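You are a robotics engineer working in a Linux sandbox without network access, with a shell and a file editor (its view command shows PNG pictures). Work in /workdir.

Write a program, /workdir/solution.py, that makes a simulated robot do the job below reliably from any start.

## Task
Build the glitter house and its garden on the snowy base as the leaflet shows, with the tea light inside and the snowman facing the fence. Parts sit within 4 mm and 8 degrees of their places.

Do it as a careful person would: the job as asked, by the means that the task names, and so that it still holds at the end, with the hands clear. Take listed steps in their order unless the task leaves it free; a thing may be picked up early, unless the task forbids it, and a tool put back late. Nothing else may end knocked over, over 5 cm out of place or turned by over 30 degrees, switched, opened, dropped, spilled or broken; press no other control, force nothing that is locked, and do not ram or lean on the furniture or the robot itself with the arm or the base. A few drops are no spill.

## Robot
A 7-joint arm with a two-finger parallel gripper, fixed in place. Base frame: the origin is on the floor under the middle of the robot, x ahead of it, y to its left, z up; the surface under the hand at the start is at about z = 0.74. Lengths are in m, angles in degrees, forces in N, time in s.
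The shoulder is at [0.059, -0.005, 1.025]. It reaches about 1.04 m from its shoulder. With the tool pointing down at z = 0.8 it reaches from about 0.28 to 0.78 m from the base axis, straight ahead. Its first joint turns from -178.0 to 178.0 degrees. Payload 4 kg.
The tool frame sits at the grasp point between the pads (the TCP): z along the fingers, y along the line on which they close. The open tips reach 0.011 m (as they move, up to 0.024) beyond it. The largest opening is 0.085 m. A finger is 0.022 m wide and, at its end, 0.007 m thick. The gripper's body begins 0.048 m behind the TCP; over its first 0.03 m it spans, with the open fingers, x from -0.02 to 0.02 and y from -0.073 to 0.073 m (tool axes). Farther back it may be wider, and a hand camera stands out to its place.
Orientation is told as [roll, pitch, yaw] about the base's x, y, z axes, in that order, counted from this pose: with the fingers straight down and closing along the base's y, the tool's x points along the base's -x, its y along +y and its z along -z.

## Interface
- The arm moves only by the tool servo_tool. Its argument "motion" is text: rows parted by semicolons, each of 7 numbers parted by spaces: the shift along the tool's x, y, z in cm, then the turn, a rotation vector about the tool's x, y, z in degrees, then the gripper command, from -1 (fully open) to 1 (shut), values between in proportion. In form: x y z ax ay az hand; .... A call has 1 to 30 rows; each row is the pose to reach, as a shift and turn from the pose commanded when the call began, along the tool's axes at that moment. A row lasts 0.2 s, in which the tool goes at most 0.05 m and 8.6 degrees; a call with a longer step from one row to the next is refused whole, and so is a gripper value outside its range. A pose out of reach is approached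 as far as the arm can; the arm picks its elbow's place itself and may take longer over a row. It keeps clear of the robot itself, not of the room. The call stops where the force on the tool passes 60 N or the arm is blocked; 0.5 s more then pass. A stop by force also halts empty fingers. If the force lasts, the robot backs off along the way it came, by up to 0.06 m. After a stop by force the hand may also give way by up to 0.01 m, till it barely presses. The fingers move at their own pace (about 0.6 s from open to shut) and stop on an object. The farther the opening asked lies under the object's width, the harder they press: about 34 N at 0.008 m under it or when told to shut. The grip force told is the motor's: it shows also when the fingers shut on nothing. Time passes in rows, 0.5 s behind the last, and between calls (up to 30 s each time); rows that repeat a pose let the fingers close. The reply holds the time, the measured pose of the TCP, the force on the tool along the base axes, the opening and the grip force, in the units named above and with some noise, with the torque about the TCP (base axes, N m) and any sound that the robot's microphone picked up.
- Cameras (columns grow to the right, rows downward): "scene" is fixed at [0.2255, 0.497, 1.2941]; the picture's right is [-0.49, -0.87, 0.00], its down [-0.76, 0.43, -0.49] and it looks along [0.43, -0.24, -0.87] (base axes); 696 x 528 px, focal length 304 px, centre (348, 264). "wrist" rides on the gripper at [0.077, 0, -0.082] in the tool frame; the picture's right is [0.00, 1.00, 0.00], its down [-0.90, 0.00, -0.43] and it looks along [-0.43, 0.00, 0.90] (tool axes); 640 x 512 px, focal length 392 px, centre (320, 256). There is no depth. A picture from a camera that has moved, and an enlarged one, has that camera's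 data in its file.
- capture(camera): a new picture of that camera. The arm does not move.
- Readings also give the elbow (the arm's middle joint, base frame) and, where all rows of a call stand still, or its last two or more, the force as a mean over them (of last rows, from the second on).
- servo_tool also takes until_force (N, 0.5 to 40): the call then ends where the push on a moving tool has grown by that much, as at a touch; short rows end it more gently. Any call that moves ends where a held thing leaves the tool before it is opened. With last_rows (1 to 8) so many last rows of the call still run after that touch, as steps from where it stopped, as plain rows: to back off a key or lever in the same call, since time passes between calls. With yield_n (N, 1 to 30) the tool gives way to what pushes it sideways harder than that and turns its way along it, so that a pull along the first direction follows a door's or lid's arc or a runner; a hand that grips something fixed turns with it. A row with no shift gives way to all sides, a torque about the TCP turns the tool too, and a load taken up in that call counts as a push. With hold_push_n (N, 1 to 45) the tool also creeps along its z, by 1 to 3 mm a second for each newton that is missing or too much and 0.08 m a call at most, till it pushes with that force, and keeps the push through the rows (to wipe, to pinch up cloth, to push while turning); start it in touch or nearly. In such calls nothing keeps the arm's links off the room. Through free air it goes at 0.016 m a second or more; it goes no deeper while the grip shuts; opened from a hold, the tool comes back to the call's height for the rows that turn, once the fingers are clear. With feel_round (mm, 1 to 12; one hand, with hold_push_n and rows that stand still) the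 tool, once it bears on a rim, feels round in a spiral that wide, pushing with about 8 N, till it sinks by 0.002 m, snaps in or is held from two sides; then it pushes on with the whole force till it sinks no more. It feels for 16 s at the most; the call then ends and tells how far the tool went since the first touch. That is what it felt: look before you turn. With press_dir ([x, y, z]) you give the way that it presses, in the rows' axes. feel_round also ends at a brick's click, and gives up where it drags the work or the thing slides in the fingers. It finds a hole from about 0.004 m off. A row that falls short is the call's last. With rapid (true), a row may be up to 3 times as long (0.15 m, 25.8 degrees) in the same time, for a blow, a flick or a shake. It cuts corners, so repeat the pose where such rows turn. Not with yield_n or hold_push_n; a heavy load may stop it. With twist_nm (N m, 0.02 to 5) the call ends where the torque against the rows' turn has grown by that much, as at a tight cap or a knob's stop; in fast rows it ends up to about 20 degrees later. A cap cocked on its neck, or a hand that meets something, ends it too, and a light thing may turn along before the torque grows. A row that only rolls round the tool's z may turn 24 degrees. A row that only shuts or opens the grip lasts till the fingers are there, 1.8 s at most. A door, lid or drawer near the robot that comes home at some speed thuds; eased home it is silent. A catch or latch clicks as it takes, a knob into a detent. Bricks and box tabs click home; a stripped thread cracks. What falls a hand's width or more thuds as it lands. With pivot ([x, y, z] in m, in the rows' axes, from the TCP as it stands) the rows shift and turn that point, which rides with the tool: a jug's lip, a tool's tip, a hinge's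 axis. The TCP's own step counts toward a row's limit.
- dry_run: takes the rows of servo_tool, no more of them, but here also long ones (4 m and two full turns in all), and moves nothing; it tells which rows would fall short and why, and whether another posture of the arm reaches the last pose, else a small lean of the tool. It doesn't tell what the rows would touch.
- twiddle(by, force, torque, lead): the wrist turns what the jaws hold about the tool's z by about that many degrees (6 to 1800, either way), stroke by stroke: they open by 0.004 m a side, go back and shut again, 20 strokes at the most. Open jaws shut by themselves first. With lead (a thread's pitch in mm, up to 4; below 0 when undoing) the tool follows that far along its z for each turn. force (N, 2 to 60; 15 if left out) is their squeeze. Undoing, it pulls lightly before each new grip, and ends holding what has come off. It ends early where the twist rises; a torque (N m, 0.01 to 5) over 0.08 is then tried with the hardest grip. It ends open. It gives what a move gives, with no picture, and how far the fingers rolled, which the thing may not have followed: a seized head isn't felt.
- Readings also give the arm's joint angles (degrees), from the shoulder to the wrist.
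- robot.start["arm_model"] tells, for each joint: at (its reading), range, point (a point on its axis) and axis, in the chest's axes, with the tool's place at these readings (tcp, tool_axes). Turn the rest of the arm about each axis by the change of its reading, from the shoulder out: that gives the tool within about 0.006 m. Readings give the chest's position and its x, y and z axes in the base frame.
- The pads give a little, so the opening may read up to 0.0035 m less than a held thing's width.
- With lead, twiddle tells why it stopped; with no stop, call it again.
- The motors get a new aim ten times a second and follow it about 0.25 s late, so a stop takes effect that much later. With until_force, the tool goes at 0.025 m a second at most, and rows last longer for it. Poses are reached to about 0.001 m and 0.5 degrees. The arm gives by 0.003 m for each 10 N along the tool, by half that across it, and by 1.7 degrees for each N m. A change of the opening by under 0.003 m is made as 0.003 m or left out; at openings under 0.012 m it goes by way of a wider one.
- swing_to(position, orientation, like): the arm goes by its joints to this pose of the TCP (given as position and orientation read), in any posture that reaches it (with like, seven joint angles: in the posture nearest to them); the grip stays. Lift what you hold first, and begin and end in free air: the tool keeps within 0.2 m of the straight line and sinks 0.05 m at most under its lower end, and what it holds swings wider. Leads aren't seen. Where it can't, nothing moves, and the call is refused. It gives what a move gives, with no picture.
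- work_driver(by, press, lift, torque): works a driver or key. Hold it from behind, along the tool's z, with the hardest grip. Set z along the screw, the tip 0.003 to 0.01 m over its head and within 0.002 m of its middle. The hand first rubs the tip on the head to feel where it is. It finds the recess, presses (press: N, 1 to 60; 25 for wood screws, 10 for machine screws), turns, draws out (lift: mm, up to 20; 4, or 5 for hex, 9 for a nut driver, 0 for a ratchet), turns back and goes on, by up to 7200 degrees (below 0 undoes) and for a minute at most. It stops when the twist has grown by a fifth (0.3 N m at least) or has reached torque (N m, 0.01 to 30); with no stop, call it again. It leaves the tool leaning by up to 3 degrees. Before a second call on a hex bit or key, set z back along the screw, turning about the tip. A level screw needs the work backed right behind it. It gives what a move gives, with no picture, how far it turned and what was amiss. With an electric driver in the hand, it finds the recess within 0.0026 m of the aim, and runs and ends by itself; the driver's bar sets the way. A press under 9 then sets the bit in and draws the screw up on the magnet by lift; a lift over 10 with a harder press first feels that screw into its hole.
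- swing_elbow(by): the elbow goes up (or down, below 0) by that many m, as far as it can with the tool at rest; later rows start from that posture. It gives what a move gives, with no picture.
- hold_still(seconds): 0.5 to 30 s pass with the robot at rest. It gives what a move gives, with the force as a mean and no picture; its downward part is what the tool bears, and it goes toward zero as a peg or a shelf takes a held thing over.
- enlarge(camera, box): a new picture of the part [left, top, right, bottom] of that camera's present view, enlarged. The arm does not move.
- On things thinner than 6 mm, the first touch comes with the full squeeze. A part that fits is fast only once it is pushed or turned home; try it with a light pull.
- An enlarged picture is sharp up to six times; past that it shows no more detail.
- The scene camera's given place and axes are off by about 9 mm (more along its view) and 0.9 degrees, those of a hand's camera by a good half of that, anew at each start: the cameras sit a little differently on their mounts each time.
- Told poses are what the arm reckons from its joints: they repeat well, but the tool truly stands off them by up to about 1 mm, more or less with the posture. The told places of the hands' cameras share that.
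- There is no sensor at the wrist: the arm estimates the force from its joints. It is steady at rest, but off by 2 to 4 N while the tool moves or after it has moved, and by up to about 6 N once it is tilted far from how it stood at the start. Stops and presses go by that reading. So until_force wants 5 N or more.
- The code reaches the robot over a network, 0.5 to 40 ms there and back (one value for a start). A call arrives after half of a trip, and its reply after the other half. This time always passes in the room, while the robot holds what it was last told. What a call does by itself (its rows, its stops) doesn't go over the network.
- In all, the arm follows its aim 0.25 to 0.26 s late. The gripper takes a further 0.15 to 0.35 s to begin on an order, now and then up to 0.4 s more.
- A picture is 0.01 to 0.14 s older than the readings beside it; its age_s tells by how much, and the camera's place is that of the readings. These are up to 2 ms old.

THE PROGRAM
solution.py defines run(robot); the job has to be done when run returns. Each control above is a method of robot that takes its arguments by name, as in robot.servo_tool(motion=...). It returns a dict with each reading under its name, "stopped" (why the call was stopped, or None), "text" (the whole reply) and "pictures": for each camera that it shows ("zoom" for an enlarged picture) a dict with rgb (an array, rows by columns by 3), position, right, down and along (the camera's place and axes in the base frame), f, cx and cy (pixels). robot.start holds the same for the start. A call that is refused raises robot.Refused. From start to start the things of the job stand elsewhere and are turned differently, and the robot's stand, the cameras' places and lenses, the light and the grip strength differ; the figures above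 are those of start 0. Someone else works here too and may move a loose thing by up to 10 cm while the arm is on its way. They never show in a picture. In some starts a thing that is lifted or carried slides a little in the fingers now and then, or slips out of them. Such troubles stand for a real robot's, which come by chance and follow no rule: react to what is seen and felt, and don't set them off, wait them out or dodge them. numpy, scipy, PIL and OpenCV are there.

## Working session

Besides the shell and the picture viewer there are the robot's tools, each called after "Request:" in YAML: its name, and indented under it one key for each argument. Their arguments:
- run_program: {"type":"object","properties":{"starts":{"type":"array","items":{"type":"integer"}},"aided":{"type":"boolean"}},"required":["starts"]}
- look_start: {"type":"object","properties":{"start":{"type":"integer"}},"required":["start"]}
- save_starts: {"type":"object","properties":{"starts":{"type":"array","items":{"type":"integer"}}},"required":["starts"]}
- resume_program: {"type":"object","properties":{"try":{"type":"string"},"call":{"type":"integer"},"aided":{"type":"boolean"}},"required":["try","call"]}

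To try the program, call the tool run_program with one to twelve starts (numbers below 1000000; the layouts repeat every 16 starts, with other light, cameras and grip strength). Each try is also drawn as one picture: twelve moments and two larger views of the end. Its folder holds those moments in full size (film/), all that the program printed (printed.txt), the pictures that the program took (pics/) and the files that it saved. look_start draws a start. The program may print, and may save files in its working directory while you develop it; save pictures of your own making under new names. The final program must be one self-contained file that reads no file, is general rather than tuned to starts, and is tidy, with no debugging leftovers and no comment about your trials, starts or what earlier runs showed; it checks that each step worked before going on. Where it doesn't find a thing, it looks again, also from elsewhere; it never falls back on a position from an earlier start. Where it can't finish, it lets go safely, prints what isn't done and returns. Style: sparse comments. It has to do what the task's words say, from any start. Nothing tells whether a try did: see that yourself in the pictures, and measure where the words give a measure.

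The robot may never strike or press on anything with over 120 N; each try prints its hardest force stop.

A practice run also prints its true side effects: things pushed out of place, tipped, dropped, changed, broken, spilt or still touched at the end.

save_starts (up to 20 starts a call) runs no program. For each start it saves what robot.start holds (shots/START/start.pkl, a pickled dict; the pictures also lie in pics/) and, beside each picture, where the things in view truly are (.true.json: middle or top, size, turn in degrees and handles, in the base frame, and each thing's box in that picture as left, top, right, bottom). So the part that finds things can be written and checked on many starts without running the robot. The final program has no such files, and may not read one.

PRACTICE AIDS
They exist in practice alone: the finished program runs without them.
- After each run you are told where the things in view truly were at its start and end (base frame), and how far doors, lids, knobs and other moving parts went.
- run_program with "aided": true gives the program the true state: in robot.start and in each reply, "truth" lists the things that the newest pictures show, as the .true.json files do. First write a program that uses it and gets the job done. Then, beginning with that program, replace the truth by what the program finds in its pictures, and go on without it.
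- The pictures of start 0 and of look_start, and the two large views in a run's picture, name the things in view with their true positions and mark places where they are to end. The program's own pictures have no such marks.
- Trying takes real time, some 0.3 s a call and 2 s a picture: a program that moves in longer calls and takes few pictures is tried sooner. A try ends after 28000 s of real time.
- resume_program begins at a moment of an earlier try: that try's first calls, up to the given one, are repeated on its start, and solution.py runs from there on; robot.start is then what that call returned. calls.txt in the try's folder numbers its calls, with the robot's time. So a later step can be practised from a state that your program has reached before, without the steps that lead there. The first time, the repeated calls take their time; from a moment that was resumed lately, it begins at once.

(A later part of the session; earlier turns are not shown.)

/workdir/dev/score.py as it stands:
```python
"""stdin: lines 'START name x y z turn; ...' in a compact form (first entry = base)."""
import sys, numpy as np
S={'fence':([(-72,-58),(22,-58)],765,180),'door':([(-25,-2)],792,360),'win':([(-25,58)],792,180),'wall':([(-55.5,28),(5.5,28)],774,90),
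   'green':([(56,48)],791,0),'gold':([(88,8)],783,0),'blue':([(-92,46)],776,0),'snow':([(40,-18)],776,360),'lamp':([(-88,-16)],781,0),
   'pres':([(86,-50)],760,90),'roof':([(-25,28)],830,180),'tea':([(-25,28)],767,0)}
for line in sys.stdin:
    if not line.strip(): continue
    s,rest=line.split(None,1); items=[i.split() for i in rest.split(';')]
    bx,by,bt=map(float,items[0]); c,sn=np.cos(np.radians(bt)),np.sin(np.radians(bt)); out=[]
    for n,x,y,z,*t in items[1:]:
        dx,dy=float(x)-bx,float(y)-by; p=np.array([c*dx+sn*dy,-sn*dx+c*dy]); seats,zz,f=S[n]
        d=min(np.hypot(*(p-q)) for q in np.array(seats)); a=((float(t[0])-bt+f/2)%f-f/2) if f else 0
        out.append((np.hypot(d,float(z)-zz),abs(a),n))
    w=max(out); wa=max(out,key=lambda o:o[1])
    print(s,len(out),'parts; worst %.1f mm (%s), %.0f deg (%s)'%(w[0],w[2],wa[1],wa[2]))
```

Request:
run_program:
  starts: [328,329,330,332,333,335]

```text
start 328: the program ran to its end; ended at 644 s after 385 calls; force stops 0; side effects: none; picture: runs/038_start328/film.png
truly, at the start (base frame, m): snowy base middle [0.309, 0.338, 0.749], turned 36.0 degrees; picket fence middle [0.124, 0.437, 0.765], turned -57.0 degrees; picket fence middle [0.163, 0.462, 0.765], turned -57.0 degrees; low wall middle [0.202, 0.487, 0.774], turned -57.0 degrees; low wall middle [0.24, 0.512, 0.774], turned -57.0 degrees; door gable middle [0.279, 0.537, 0.792], turned -57.0 degrees; window gable middle [0.317, 0.562, 0.792], turned -57.0 degrees; battery tea light middle [0.507, 0.348, 0.76], turned 154.0 degrees; green tree middle [0.4, 0.21, 0.785], turned -97.0 degrees; gold tree middle [0.349, 0.127, 0.777], turned -123.0 degrees; blue tree middle [0.532, 0.289, 0.77], turned -6.0 degrees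; snowman figure middle [0.494, 0.241, 0.77], turned 105.0 degrees; model lamp post middle [0.488, 0.093, 0.775], turned -78.0 degrees; tiny present middle [0.495, 0.14, 0.754], turned 130.0 degrees; red roof middle [0.622, 0.193, 0.774], turned -139.0 degrees; wall stand middle [0.221, 0.499, 0.749], turned -57.0 degrees
truly, at the end (base frame, m): snowy base middle [0.309, 0.339, 0.749], turned 37.0 degrees; picket fence middle [0.361, 0.306, 0.765], turned -144.0 degrees; picket fence middle [0.286, 0.25, 0.765], turned 37.0 degrees; window gable middle [0.254, 0.371, 0.792], turned 37.0 degrees; green tree middle [0.325, 0.41, 0.791], turned -59.0 degrees; gold tree middle [0.375, 0.398, 0.783], turned -86.0 degrees; blue tree middle [0.208, 0.321, 0.776], turned 46.0 degrees; snowman figure middle [0.352, 0.348, 0.776], turned 34.0 degrees; model lamp post middle [0.247, 0.274, 0.781], turned -41.0 degrees; tiny present middle [0.408, 0.35, 0.76], turned -144.0 degrees; red roof middle [0.272, 0.347, 0.83], turned -143.0 degrees; wall stand middle [0.22, 0.498, 0.749], turned -57.0 degrees; glitter house leaflet middle [0.575, 0.515, 0.873], turned -46.0 degrees
The house and its garden are built.

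start 329: the program ran to its end; ended at 663 s after 387 calls; force stops 0; side effects: none; picture: runs/038_start329/film.png
truly, at the start (base frame, m): snowy base middle [0.585, 0.162, 0.749], turned -2.0 degrees; picket fence middle [0.479, 0.326, 0.765], turned -80.0 degrees; picket fence middle [0.524, 0.334, 0.765], turned -80.0 degrees; low wall middle [0.569, 0.342, 0.774], turned -80.0 degrees; low wall middle [0.615, 0.35, 0.774], turned -80.0 degrees; door gable middle [0.66, 0.359, 0.792], turned -80.0 degrees; window gable middle [0.705, 0.367, 0.792], turned -80.0 degrees; battery tea light middle [0.564, -0.141, 0.76], turned -1.0 degrees; green tree middle [0.525, -0.206, 0.785], turned -41.0 degrees; gold tree middle [0.555, -0.028, 0.777], turned 115.0 degrees; blue tree middle [0.653, -0.212, 0.77], turned -36.0 degrees; snowman figure middle [0.654, -0.128, 0.77], turned -36.0 degrees; model lamp post middle [0.659, -0.033, 0.775], turned 170.0 degrees; tiny present middle [0.44, -0.211, 0.754], turned 52.0 degrees; red roof middle [0.752, -0.162, 0.774], turned -77.0 degrees; white snowman panel middle [0.473, -0.33, 0.793], turned -90.0 degrees
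truly, at the end (base frame, m): snowy base middle [0.584, 0.162, 0.749], turned -2.0 degrees; picket fence middle [0.604, 0.103, 0.765], turned 178.0 degrees; picket fence middle [0.51, 0.106, 0.765], turned -2.0 degrees; low wall middle [0.53, 0.191, 0.774], turned -92.0 degrees; window gable middle [0.561, 0.22, 0.792], turned -2.0 degrees; green tree middle [0.642, 0.207, 0.791], turned 17.0 degrees; gold tree middle [0.673, 0.166, 0.783], turned 128.0 degrees; blue tree middle [0.494, 0.21, 0.776], turned -98.0 degrees; snowman figure middle [0.624, 0.142, 0.776], turned -3.0 degrees; model lamp post middle [0.496, 0.149, 0.781], turned -162.0 degrees; tiny present middle [0.669, 0.108, 0.76], turned -2.0 degrees; red roof middle [0.56, 0.19, 0.83], turned 178.0 degrees; wall stand middle [0.589, 0.346, 0.749], turned -80.0 degrees; glitter house leaflet middle [0.854, 0.143, 0.873], turned -91.0 degrees
The house and its garden are built.

start 330: the program ran to its end; ended at 748 s after 430 calls; force stops 0; side effects: none; picture: runs/038_start330/film.png
truly, at the start (base frame, m): snowy base middle [0.334, 0.512, 0.749], turned -43.0 degrees; picket fence middle [0.071, 0.598, 0.765], turned -48.0 degrees; picket fence middle [0.105, 0.628, 0.765], turned -48.0 degrees; low wall middle [0.139, 0.659, 0.774], turned -48.0 degrees; low wall middle [0.174, 0.69, 0.774], turned -48.0 degrees; door gable middle [0.208, 0.721, 0.792], turned -48.0 degrees; window gable middle [0.242, 0.751, 0.792], turned -48.0 degrees; battery tea light middle [0.505, 0.442, 0.76], turned -121.0 degrees; green tree middle [0.45, 0.37, 0.785], turned -168.0 degrees; gold tree middle [0.461, 0.545, 0.777], turned -136.0 degrees; blue tree middle [0.275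, 0.383, 0.77], turned 150.0 degrees; snowman figure middle [0.32, 0.343, 0.77], turned 108.0 degrees; model lamp post middle [0.256, 0.327, 0.775], turned -47.0 degrees; tiny present middle [0.486, 0.214, 0.754], turned -110.0 degrees; red roof middle [0.653, 0.46, 0.774], turned 124.0 degrees; wall stand middle [0.156, 0.674, 0.749], turned -48.0 degrees
truly, at the end (base frame, m): snowy base middle [0.333, 0.512, 0.749], turned -43.0 degrees; picket fence middle [0.31, 0.454, 0.765], turned -43.0 degrees; picket fence middle [0.241, 0.518, 0.765], turned -43.0 degrees; door gable middle [0.314, 0.528, 0.793], turned -43.0 degrees; green tree middle [0.407, 0.509, 0.791], turned -151.0 degrees; gold tree middle [0.403, 0.458, 0.783], turned -180.0 degrees; blue tree middle [0.297, 0.608, 0.776], turned 77.0 degrees; snowman figure middle [0.35, 0.471, 0.776], turned -44.0 degrees; model lamp post middle [0.258, 0.56, 0.781], turned -90.0 degrees; tiny present middle [0.362, 0.416, 0.76], turned 137.0 degrees; red roof middle [0.334, 0.549, 0.83], turned 137.0 degrees; glitter house leaflet middle [0.495, 0.707, 0.873], turned -42.0 degrees; wall stand middle [0.157, 0.674, 0.749], turned -48.0 degrees
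fence: it slipped out of the fingers
The house and its garden are built.

start 332: the program ran to its end; ended at 641 s after 386 calls; force stops 0; side effects: none; picture: runs/038_start332/film.png
truly, at the start (base frame, m): snowy base middle [0.349, 0.395, 0.749], turned 133.0 degrees; picket fence middle [0.138, 0.492, 0.765], turned -52.0 degrees; picket fence middle [0.174, 0.521, 0.765], turned -52.0 degrees; low wall middle [0.21, 0.549, 0.774], turned -52.0 degrees; low wall middle [0.246, 0.577, 0.774], turned -52.0 degrees; door gable middle [0.283, 0.606, 0.792], turned -52.0 degrees; window gable middle [0.319, 0.634, 0.792], turned -52.0 degrees; battery tea light middle [0.56, 0.415, 0.76], turned -54.0 degrees; green tree middle [0.49, 0.287, 0.785], turned 60.0 degrees; gold tree middle [0.687, 0.265, 0.777], turned 152.0 degrees; blue tree middle [0.425, 0.234, 0.77], turned -42.0 degrees; snowman figure middle [0.482, 0.163, 0.77], turned -4.0 degrees; model lamp post middle [0.524, 0.251, 0.775], turned 68.0 degrees; tiny present middle [0.577, 0.165, 0.754], turned 157.0 degrees; red roof middle [0.598, 0.323, 0.774], turned -48.0 degrees; white snowman panel middle [0.639, 0.031, 0.793], turned -45.0 degrees
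truly, at the end (base frame, m): snowy base middle [0.35, 0.396, 0.749], turned 133.0 degrees; picket fence middle [0.378, 0.452, 0.765], turned 133.0 degrees; picket fence middle [0.442, 0.382, 0.765], turned -47.0 degrees; low wall middle [0.326, 0.381, 0.774], turned -137.0 degrees; green tree middle [0.277, 0.404, 0.791], turned -2.0 degrees; gold tree middle [0.284, 0.454, 0.783], turned -165.0 degrees; blue tree middle [0.379, 0.297, 0.776], turned -30.0 degrees; snowman figure middle [0.336, 0.437, 0.776], turned 131.0 degrees; model lamp post middle [0.422, 0.342, 0.781], turned 81.0 degrees; tiny present middle [0.329, 0.493, 0.76], turned 43.0 degrees; red roof middle [0.347, 0.359, 0.83], turned -47.0 degrees; wall stand middle [0.229, 0.563, 0.749], turned -52.0 degrees; glitter house leaflet middle [0.597, 0.625, 0.873], turned -45.0 degrees
The house and its garden are built.

start 333: the program ran to its end; ended at 1081 s after 521 calls; force stops 0; side effects: none; picture: runs/038_start333/film.png
truly, at the start (base frame, m): snowy base middle [0.418, 0.423, 0.749], turned -47.0 degrees; picket fence middle [0.158, 0.476, 0.765], turned -47.0 degrees; picket fence middle [0.192, 0.507, 0.765], turned -47.0 degrees; low wall middle [0.225, 0.539, 0.774], turned -47.0 degrees; low wall middle [0.259, 0.57, 0.774], turned -47.0 degrees; door gable middle [0.292, 0.602, 0.792], turned -47.0 degrees; window gable middle [0.326, 0.633, 0.792], turned -47.0 degrees; battery tea light middle [0.518, 0.196, 0.76], turned -73.0 degrees; green tree middle [0.54, 0.087, 0.785], turned 2.0 degrees; gold tree middle [0.325, 0.339, 0.777], turned -97.0 degrees; blue tree middle [0.606, 0.215, 0.77], turned 85.0 degrees; snowman figure middle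 [0.715, 0.257, 0.77], turned -67.0 degrees; model lamp post middle [0.774, 0.34, 0.775], turned 147.0 degrees; tiny present middle [0.502, 0.284, 0.754], turned 26.0 degrees; red roof middle [0.58, 0.328, 0.774], turned -47.0 degrees; wall stand middle [0.242, 0.554, 0.749], turned -47.0 degrees
truly, at the end (base frame, m): snowy base middle [0.418, 0.423, 0.749], turned -47.0 degrees; picket fence middle [0.391, 0.368, 0.765], turned -46.0 degrees; picket fence middle [0.327, 0.436, 0.765], turned -47.0 degrees; door gable middle [0.4, 0.44, 0.792], turned -46.0 degrees; green tree middle [0.491, 0.416, 0.791], turned 30.0 degrees; gold tree middle [0.484, 0.365, 0.783], turned -143.0 degrees; blue tree middle [0.389, 0.522, 0.776], turned 38.0 degrees; snowman figure middle [0.432, 0.382, 0.776], turned -45.0 degrees; model lamp post middle [0.346, 0.476, 0.781], turned 100.0 degrees; tiny present middle [0.441, 0.326, 0.76], turned 44.0 degrees; red roof middle [0.422, 0.461, 0.83], turned -47.0 degrees; glitter house leaflet middle [0.609, 0.591, 0.873], turned -46.0 degrees; wall stand middle [0.243, 0.554, 0.749], turned -47.0 degrees
The house and its garden are built.

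start 335: the program ran to its end; ended at 635 s after 381 calls; force stops 0; side effects: none; picture: runs/038_start335/film.png
truly, at the start (base frame, m): snowy base middle [0.561, 0.477, 0.749], turned -38.0 degrees; picket fence middle [0.29, 0.518, 0.765], turned -46.0 degrees; picket fence middle [0.324, 0.55, 0.765], turned -46.0 degrees; low wall middle [0.357, 0.582, 0.774], turned -46.0 degrees; low wall middle [0.39, 0.614, 0.774], turned -46.0 degrees; door gable middle [0.423, 0.646, 0.792], turned -46.0 degrees; window gable middle [0.456, 0.678, 0.792], turned -46.0 degrees; battery tea light middle [0.591, 0.276, 0.76], turned 132.0 degrees; green tree middle [0.745, 0.387, 0.785], turned -78.0 degrees; gold tree middle [0.677, 0.321, 0.777], turned 82.0 degrees; blue tree middle [0.667, 0.242, 0.77], turned -151.0 degrees; snowman figure middle [0.479, 0.272, 0.77], turned 15.0 degrees; model lamp post middle [0.431, 0.434, 0.775], turned 118.0 degrees; tiny present middle [0.469, 0.346, 0.754], turned 153.0 degrees; red roof middle [0.628, 0.147, 0.774], turned 61.0 degrees
truly, at the end (base frame, m): snowy base middle [0.561, 0.478, 0.749], turned -38.0 degrees; picket fence middle [0.543, 0.419, 0.765], turned -38.0 degrees; picket fence middle [0.469, 0.477, 0.765], turned -39.0 degrees; door gable middle [0.541, 0.492, 0.792], turned -38.0 degrees; green tree middle [0.635, 0.481, 0.791], turned -27.0 degrees; gold tree middle [0.635, 0.429, 0.783], turned 104.0 degrees; blue tree middle [0.518, 0.571, 0.776], turned -143.0 degrees; snowman figure middle [0.582, 0.439, 0.776], turned -39.0 degrees; model lamp post middle [0.482, 0.52, 0.781], turned 80.0 degrees; tiny present middle [0.598, 0.385, 0.76], turned 142.0 degrees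; red roof middle [0.56, 0.516, 0.83], turned 142.0 degrees; glitter house leaflet middle [0.717, 0.633, 0.873], turned -48.0 degrees; wall stand middle [0.373, 0.599, 0.749], turned -46.0 degrees
The house and its garden are built.
```

```bash
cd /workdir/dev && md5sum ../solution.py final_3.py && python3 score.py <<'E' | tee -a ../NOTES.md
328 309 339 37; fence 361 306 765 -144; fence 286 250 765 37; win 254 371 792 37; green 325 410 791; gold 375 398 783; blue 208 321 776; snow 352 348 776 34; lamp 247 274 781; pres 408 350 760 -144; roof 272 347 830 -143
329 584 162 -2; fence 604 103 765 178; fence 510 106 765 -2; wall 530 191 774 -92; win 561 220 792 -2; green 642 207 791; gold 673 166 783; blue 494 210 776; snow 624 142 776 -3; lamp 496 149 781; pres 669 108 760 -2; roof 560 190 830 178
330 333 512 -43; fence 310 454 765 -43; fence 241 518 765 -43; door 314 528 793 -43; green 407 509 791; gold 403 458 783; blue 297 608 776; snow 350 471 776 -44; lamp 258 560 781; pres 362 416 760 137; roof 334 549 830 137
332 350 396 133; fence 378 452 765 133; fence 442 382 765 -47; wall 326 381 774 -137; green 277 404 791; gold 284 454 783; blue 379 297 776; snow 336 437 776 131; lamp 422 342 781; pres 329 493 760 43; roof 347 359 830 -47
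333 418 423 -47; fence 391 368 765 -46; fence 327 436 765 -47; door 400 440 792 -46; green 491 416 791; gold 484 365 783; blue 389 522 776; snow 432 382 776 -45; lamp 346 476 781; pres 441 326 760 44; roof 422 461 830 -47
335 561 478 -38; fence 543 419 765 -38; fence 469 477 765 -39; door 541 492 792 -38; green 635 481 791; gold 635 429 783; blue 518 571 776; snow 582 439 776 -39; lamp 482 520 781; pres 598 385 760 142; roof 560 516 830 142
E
awk '{d=$2-p; if(d>9)printf "%s:%s(+%.0f) ",$1,$4,d; p=$2}' ../runs/038_start333/calls.txt
```

```text
c76dc9f82ebf0e7face1b56ed3088218  ../solution.py
c76dc9f82ebf0e7face1b56ed3088218  final_3.py
328 10 parts; worst 1.5 mm (lamp), 3 deg (snow)
329 11 parts; worst 1.3 mm (pres), 1 deg (snow)
330 10 parts; worst 1.3 mm (door), 1 deg (snow)
332 10 parts; worst 1.1 mm (pres), 2 deg (snow)
333 10 parts; worst 1.3 mm (green), 2 deg (snow)
335 10 parts; worst 1.6 mm (roof), 1 deg (fence)
20:servo_tool(+20) 146:servo_tool(+9) 291:servo_tool(+17) 308:servo_tool(+28) 319:servo_tool(+35) 329:servo_tool(+14) 352:servo_tool(+35) 361:servo_tool(+35) 371:servo_tool(+15) 
```

View /workdir/runs/038_start333/film.png

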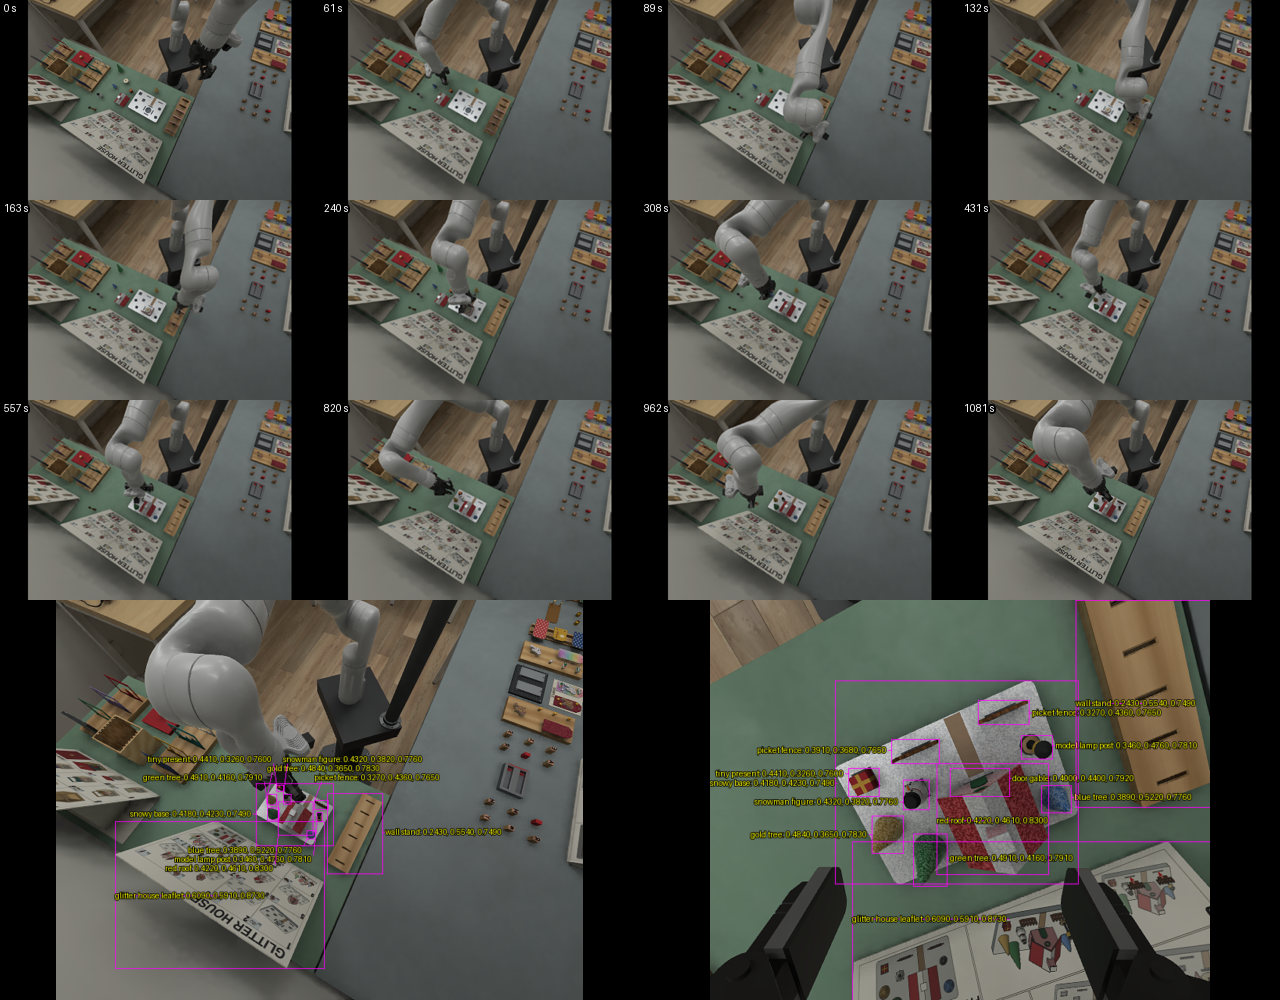

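```bash
cd /workdir && md5sum solution.py dev/final_3.py && wc -l solution.py && ls runs | tail -15 && ls runs/038_start333 && cat runs/038_start333/printed.txt | head -60 && ls runs/038_start333/pics | wc -l
```

```text
c76dc9f82ebf0e7face1b56ed3088218  solution.py
c76dc9f82ebf0e7face1b56ed3088218  dev/final_3.py
2161 solution.py
036_start267
036_start271
036_start287
037_start322
037_start323
037_start324
037_start325
037_start326
037_start327
038_start328
038_start329
038_start330
038_start332
038_start333
038_start335
calls.txt
film
film.png
pics
printed.txt
solution.py
The house and its garden are built.
320
```

```bash
cd /workdir && sed -n 255,420p runs/038_start333/calls.txt | cut -c1-170
```

```text
255 425.1 s capture
256 426.0 s servo_tool
257 431.1 s servo_tool
258 431.1 s capture
259 432.0 s servo_tool
260 434.8 s servo_tool
261 434.8 s capture
262 436.7 s servo_tool
263 438.1 s servo_tool
264 438.1 s capture
265 441.5 s servo_tool
266 441.6 s capture
267 450.2 s servo_tool
268 450.3 s capture
269 452.6 s servo_tool
270 452.6 s capture
271 453.4 s servo_tool
272 456.1 s servo_tool
273 456.2 s capture
274 457.0 s servo_tool
275 457.7 s servo_tool
276 459.4 s servo_tool
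277 461.4 s servo_tool
278 466.7 s servo_tool
279 469.0 s servo_tool
280 469.1 s capture
281 470.0 s servo_tool
282 470.8 s servo_tool
283 475.9 s servo_tool
284 475.9 s capture
285 476.9 s servo_tool
286 479.0 s servo_tool
287 479.0 s capture
288 482.6 s servo_tool
289 484.1 s servo_tool
290 484.2 s capture
291 501.6 s servo_tool
292 502.9 s servo_tool
293 502.9 s capture
294 505.3 s servo_tool
295 507.3 s servo_tool
296 507.4 s capture
297 510.8 s servo_tool
298 510.8 s capture
299 512.1 s servo_tool
300 516.7 s servo_tool
301 516.7 s capture
302 521.4 s servo_tool
303 522.7 s servo_tool
304 522.8 s capture
305 527.4 s servo_tool
306 528.7 s servo_tool
307 528.8 s capture
308 557.0 s servo_tool
309 561.6 s servo_tool
310 562.9 s swing_elbow
311 562.9 s capture
312 567.6 s servo_tool
313 568.9 s servo_tool
314 568.9 s capture
315 573.6 s servo_tool
316 574.9 s servo_tool
317 576.8 s swing_elbow
318 576.9 s capture
319 612.1 s servo_tool
320 616.8 s servo_tool
321 617.8 s servo_tool
322 617.8 s capture
323 622.8 s servo_tool
324 624.1 s servo_tool
325 624.1 s capture
326 628.8 s servo_tool
327 629.8 s servo_tool
328 629.9 s capture
329 644.1 s servo_tool
330 647.5 s servo_tool
331 647.5 s capture
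332 652.9 s servo_tool
333 652.9 s capture
334 657.5 s servo_tool
335 657.6 s capture
336 662.2 s servo_tool
337 662.2 s capture
338 666.8 s servo_tool
339 666.9 s capture
340 671.5 s servo_tool
341 673.9 s servo_tool
342 675.9 s swing_elbow
343 675.9 s capture
344 680.0 s servo_tool
345 680.0 s capture
346 684.0 s servo_tool
347 684.0 s capture
348 688.0 s servo_tool
349 688.1 s capture
350 692.1 s servo_tool
351 692.1 s capture
352 726.7 s servo_tool
353 728.1 s servo_tool
354 728.1 s capture
355 732.7 s servo_tool
356 734.1 s servo_tool
357 734.1 s capture
358 738.9 s servo_tool
359 740.0 s servo_tool
360 740.0 s capture
361 774.7 s servo_tool
362 779.5 s servo_tool
363 781.4 s servo_tool
364 781.4 s capture
365 786.0 s servo_tool
366 788.1 s servo_tool
367 788.2 s capture
368 793.5 s servo_tool
369 795.5 s servo_tool
370 795.5 s capture
371 810.5 s servo_tool
372 815.1 s servo_tool
373 819.8 s servo_tool
374 819.8 s capture
375 820.6 s servo_tool
376 821.3 s servo_tool
377 824.6 s servo_tool
378 824.6 s capture
379 825.4 s servo_tool
380 826.1 s servo_tool
381 827.9 s servo_tool
382 829.2 s servo_tool
383 834.0 s servo_tool
384 838.5 s servo_tool
385 839.4 s servo_tool
386 843.1 s swing_elbow
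387 843.1 s capture
388 844.8 s servo_tool
389 845.5 s servo_tool
390 848.2 s servo_tool
391 848.3 s capture
392 850.1 s servo_tool
393 851.3 s servo_tool
394 856.2 s servo_tool
395 860.6 s servo_tool
396 862.9 s swing_elbow
397 863.0 s capture
398 867.7 s servo_tool
399 870.6 s servo_tool
400 872.9 s swing_elbow
401 872.9 s capture
402 877.9 s servo_tool
403 880.4 s servo_tool
404 882.0 s swing_elbow
405 882.0 s capture
406 882.8 s servo_tool
407 885.6 s servo_tool
408 885.6 s capture
409 886.4 s servo_tool
410 888.1 s servo_tool
411 890.0 s servo_tool
412 894.8 s servo_tool
413 897.7 s servo_tool
414 897.8 s capture
415 898.7 s servo_tool
416 899.5 s servo_tool
417 904.6 s servo_tool
418 904.6 s capture
419 905.6 s servo_tool
420 907.8 s servo_tool
```

```bash
cd /workdir && ls runs/038_start333/pics | grep png | tr '\n' ' ' ; ls dev; wc -l src/*
```

```text
000_scene.png 000_wrist.png 002_wrist.png 005_wrist.png 007_wrist.png 009_wrist.png 012_wrist.png 014_wrist.png 018_wrist.png 021_wrist.png 023_wrist.png 027_wrist.png 031_wrist.png 039_wrist.png 043_wrist.png 047_wrist.png 049_wrist.png 053_wrist.png 058_wrist.png 064_wrist.png 068_wrist.png 072_wrist.png 075_wrist.png 078_wrist.png 080_wrist.png 084_wrist.png 091_wrist.png 096_wrist.png 100_wrist.png 103_wrist.png 107_wrist.png 109_wrist.png 112_wrist.png 115_wrist.png 121_wrist.png 124_wrist.png 128_wrist.png 131_wrist.png 133_wrist.png 136_wrist.png 140_wrist.png 148_wrist.png 151_wrist.png 155_wrist.png 159_wrist.png 161_wrist.png 164_wrist.png 168_wrist.png 171_wrist.png 175_wrist.png 179_wrist.png 186_wrist.png 189_wrist.png 193_wrist.png 196_wrist.png 199_wrist.png 202_wrist.png 206_wrist.png 213_wrist.png 216_wrist.png 220_wrist.png 224_wrist.png 226_wrist.png 228_wrist.png 232_wrist.png 239_wrist.png 243_wrist.png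 247_wrist.png 250_wrist.png 253_wrist.png 255_wrist.png 259_wrist.png 267_wrist.png 271_wrist.png 274_wrist.png 277_wrist.png 280_wrist.png 282_wrist.png 285_wrist.png 290_wrist.png 294_wrist.png 297_wrist.png 300_wrist.png 302_wrist.png 304_wrist.png 306_wrist.png 310_wrist.png 317_wrist.png 321_wrist.png 324_wrist.png 328_wrist.png 331_wrist.png 334_wrist.png 337_wrist.png 340_wrist.png 343_wrist.png 346_wrist.png 351_wrist.png 354_wrist.png 358_wrist.png 363_wrist.png 366_wrist.png 369_wrist.png 373_wrist.png 375_wrist.png 377_wrist.png 379_wrist.png 381_wrist.png 385_wrist.png 387_wrist.png 390_wrist.png 392_wrist.png 394_wrist.png 398_wrist.png 401_wrist.png 404_wrist.png 409_wrist.png 412_wrist.png 415_wrist.png 420_wrist.png 424_wrist.png 433_wrist.png 437_wrist.png 444_wrist.png 448_wrist.png 452_wrist.png 455_wrist.png 461_wrist.png 465_wrist.png 468_wrist.png 472_wrist.png 475_wrist.png 477_wrist.png 479_wrist.png 482_wrist.png 486_wrist.png 489_wrist.png 493_wrist.png 501_wrist.png 504_wrist.png 507_wrist.png 510_wrist.png 512_wrist.png 514_wrist.png 517_wrist.png 524_wrist.png 527_wrist.png 531_wrist.png 534_wrist.png 536_wrist.png 539_wrist.png 542_wrist.png 549_wrist.png 552_wrist.png 555_wrist.png 558_wrist.png 560_wrist.png 563_wrist.png 567_wrist.png 570_wrist.png aside.py
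blind.py
brief.sh
build.sh
c1.py
c2.py
cal10.pkl
cal3.pkl
cal5.pkl
cal9.pkl
calib.py
calls.py
col.pkl
d1.py
dg.py
drop_a.py
drop_b.py
drop_c.py
drop_d.py
e1.py
e10.py
e2.py
e3.py
e4.py
e5.py
e6.py
e7.py
e8.py
e9.py
ed.py
f1.py
f2.py
final_1.py
final_2.py
final_3.py
g1.py
g2.py
g3.py
g4.py
h1.py
h2.py
h3.py
h4.py
h6.npy
head.py
hook.py
i1.py
i2.py
ins.py
j.py
j2.py
lean.py
lean2.py
lf.py
lf2.py
lf3.py
lg.py
m1.py
m2.py
ml.py
mont.py
mv.py
near.py
open_house.py
p1.py
p2.py
p3.py
p4.py
p5.py
r1.py
r2.py
r3.py
r4.py
rl.py
roofs.py
s1.py
s2.py
s3.py
s4.py
s5.py
score.py
show.sh
sl.py
src_b
src_c
src_d
src_e
src_f
src_g
src_old
t1.py
t2.py
t3.py
tip.py
util.py
v1.py
v2.py
v3.py
v4.py
v5.py
v6.py
v7.py
v8.py
v9.py
   419 src/a_kit.py
   222 src/b_arm.py
   181 src/c_eyes.py
   258 src/d_match.py
   304 src/e_bench.py
   169 src/f_plan.py
   608 src/g_job.py
  2161 total
```

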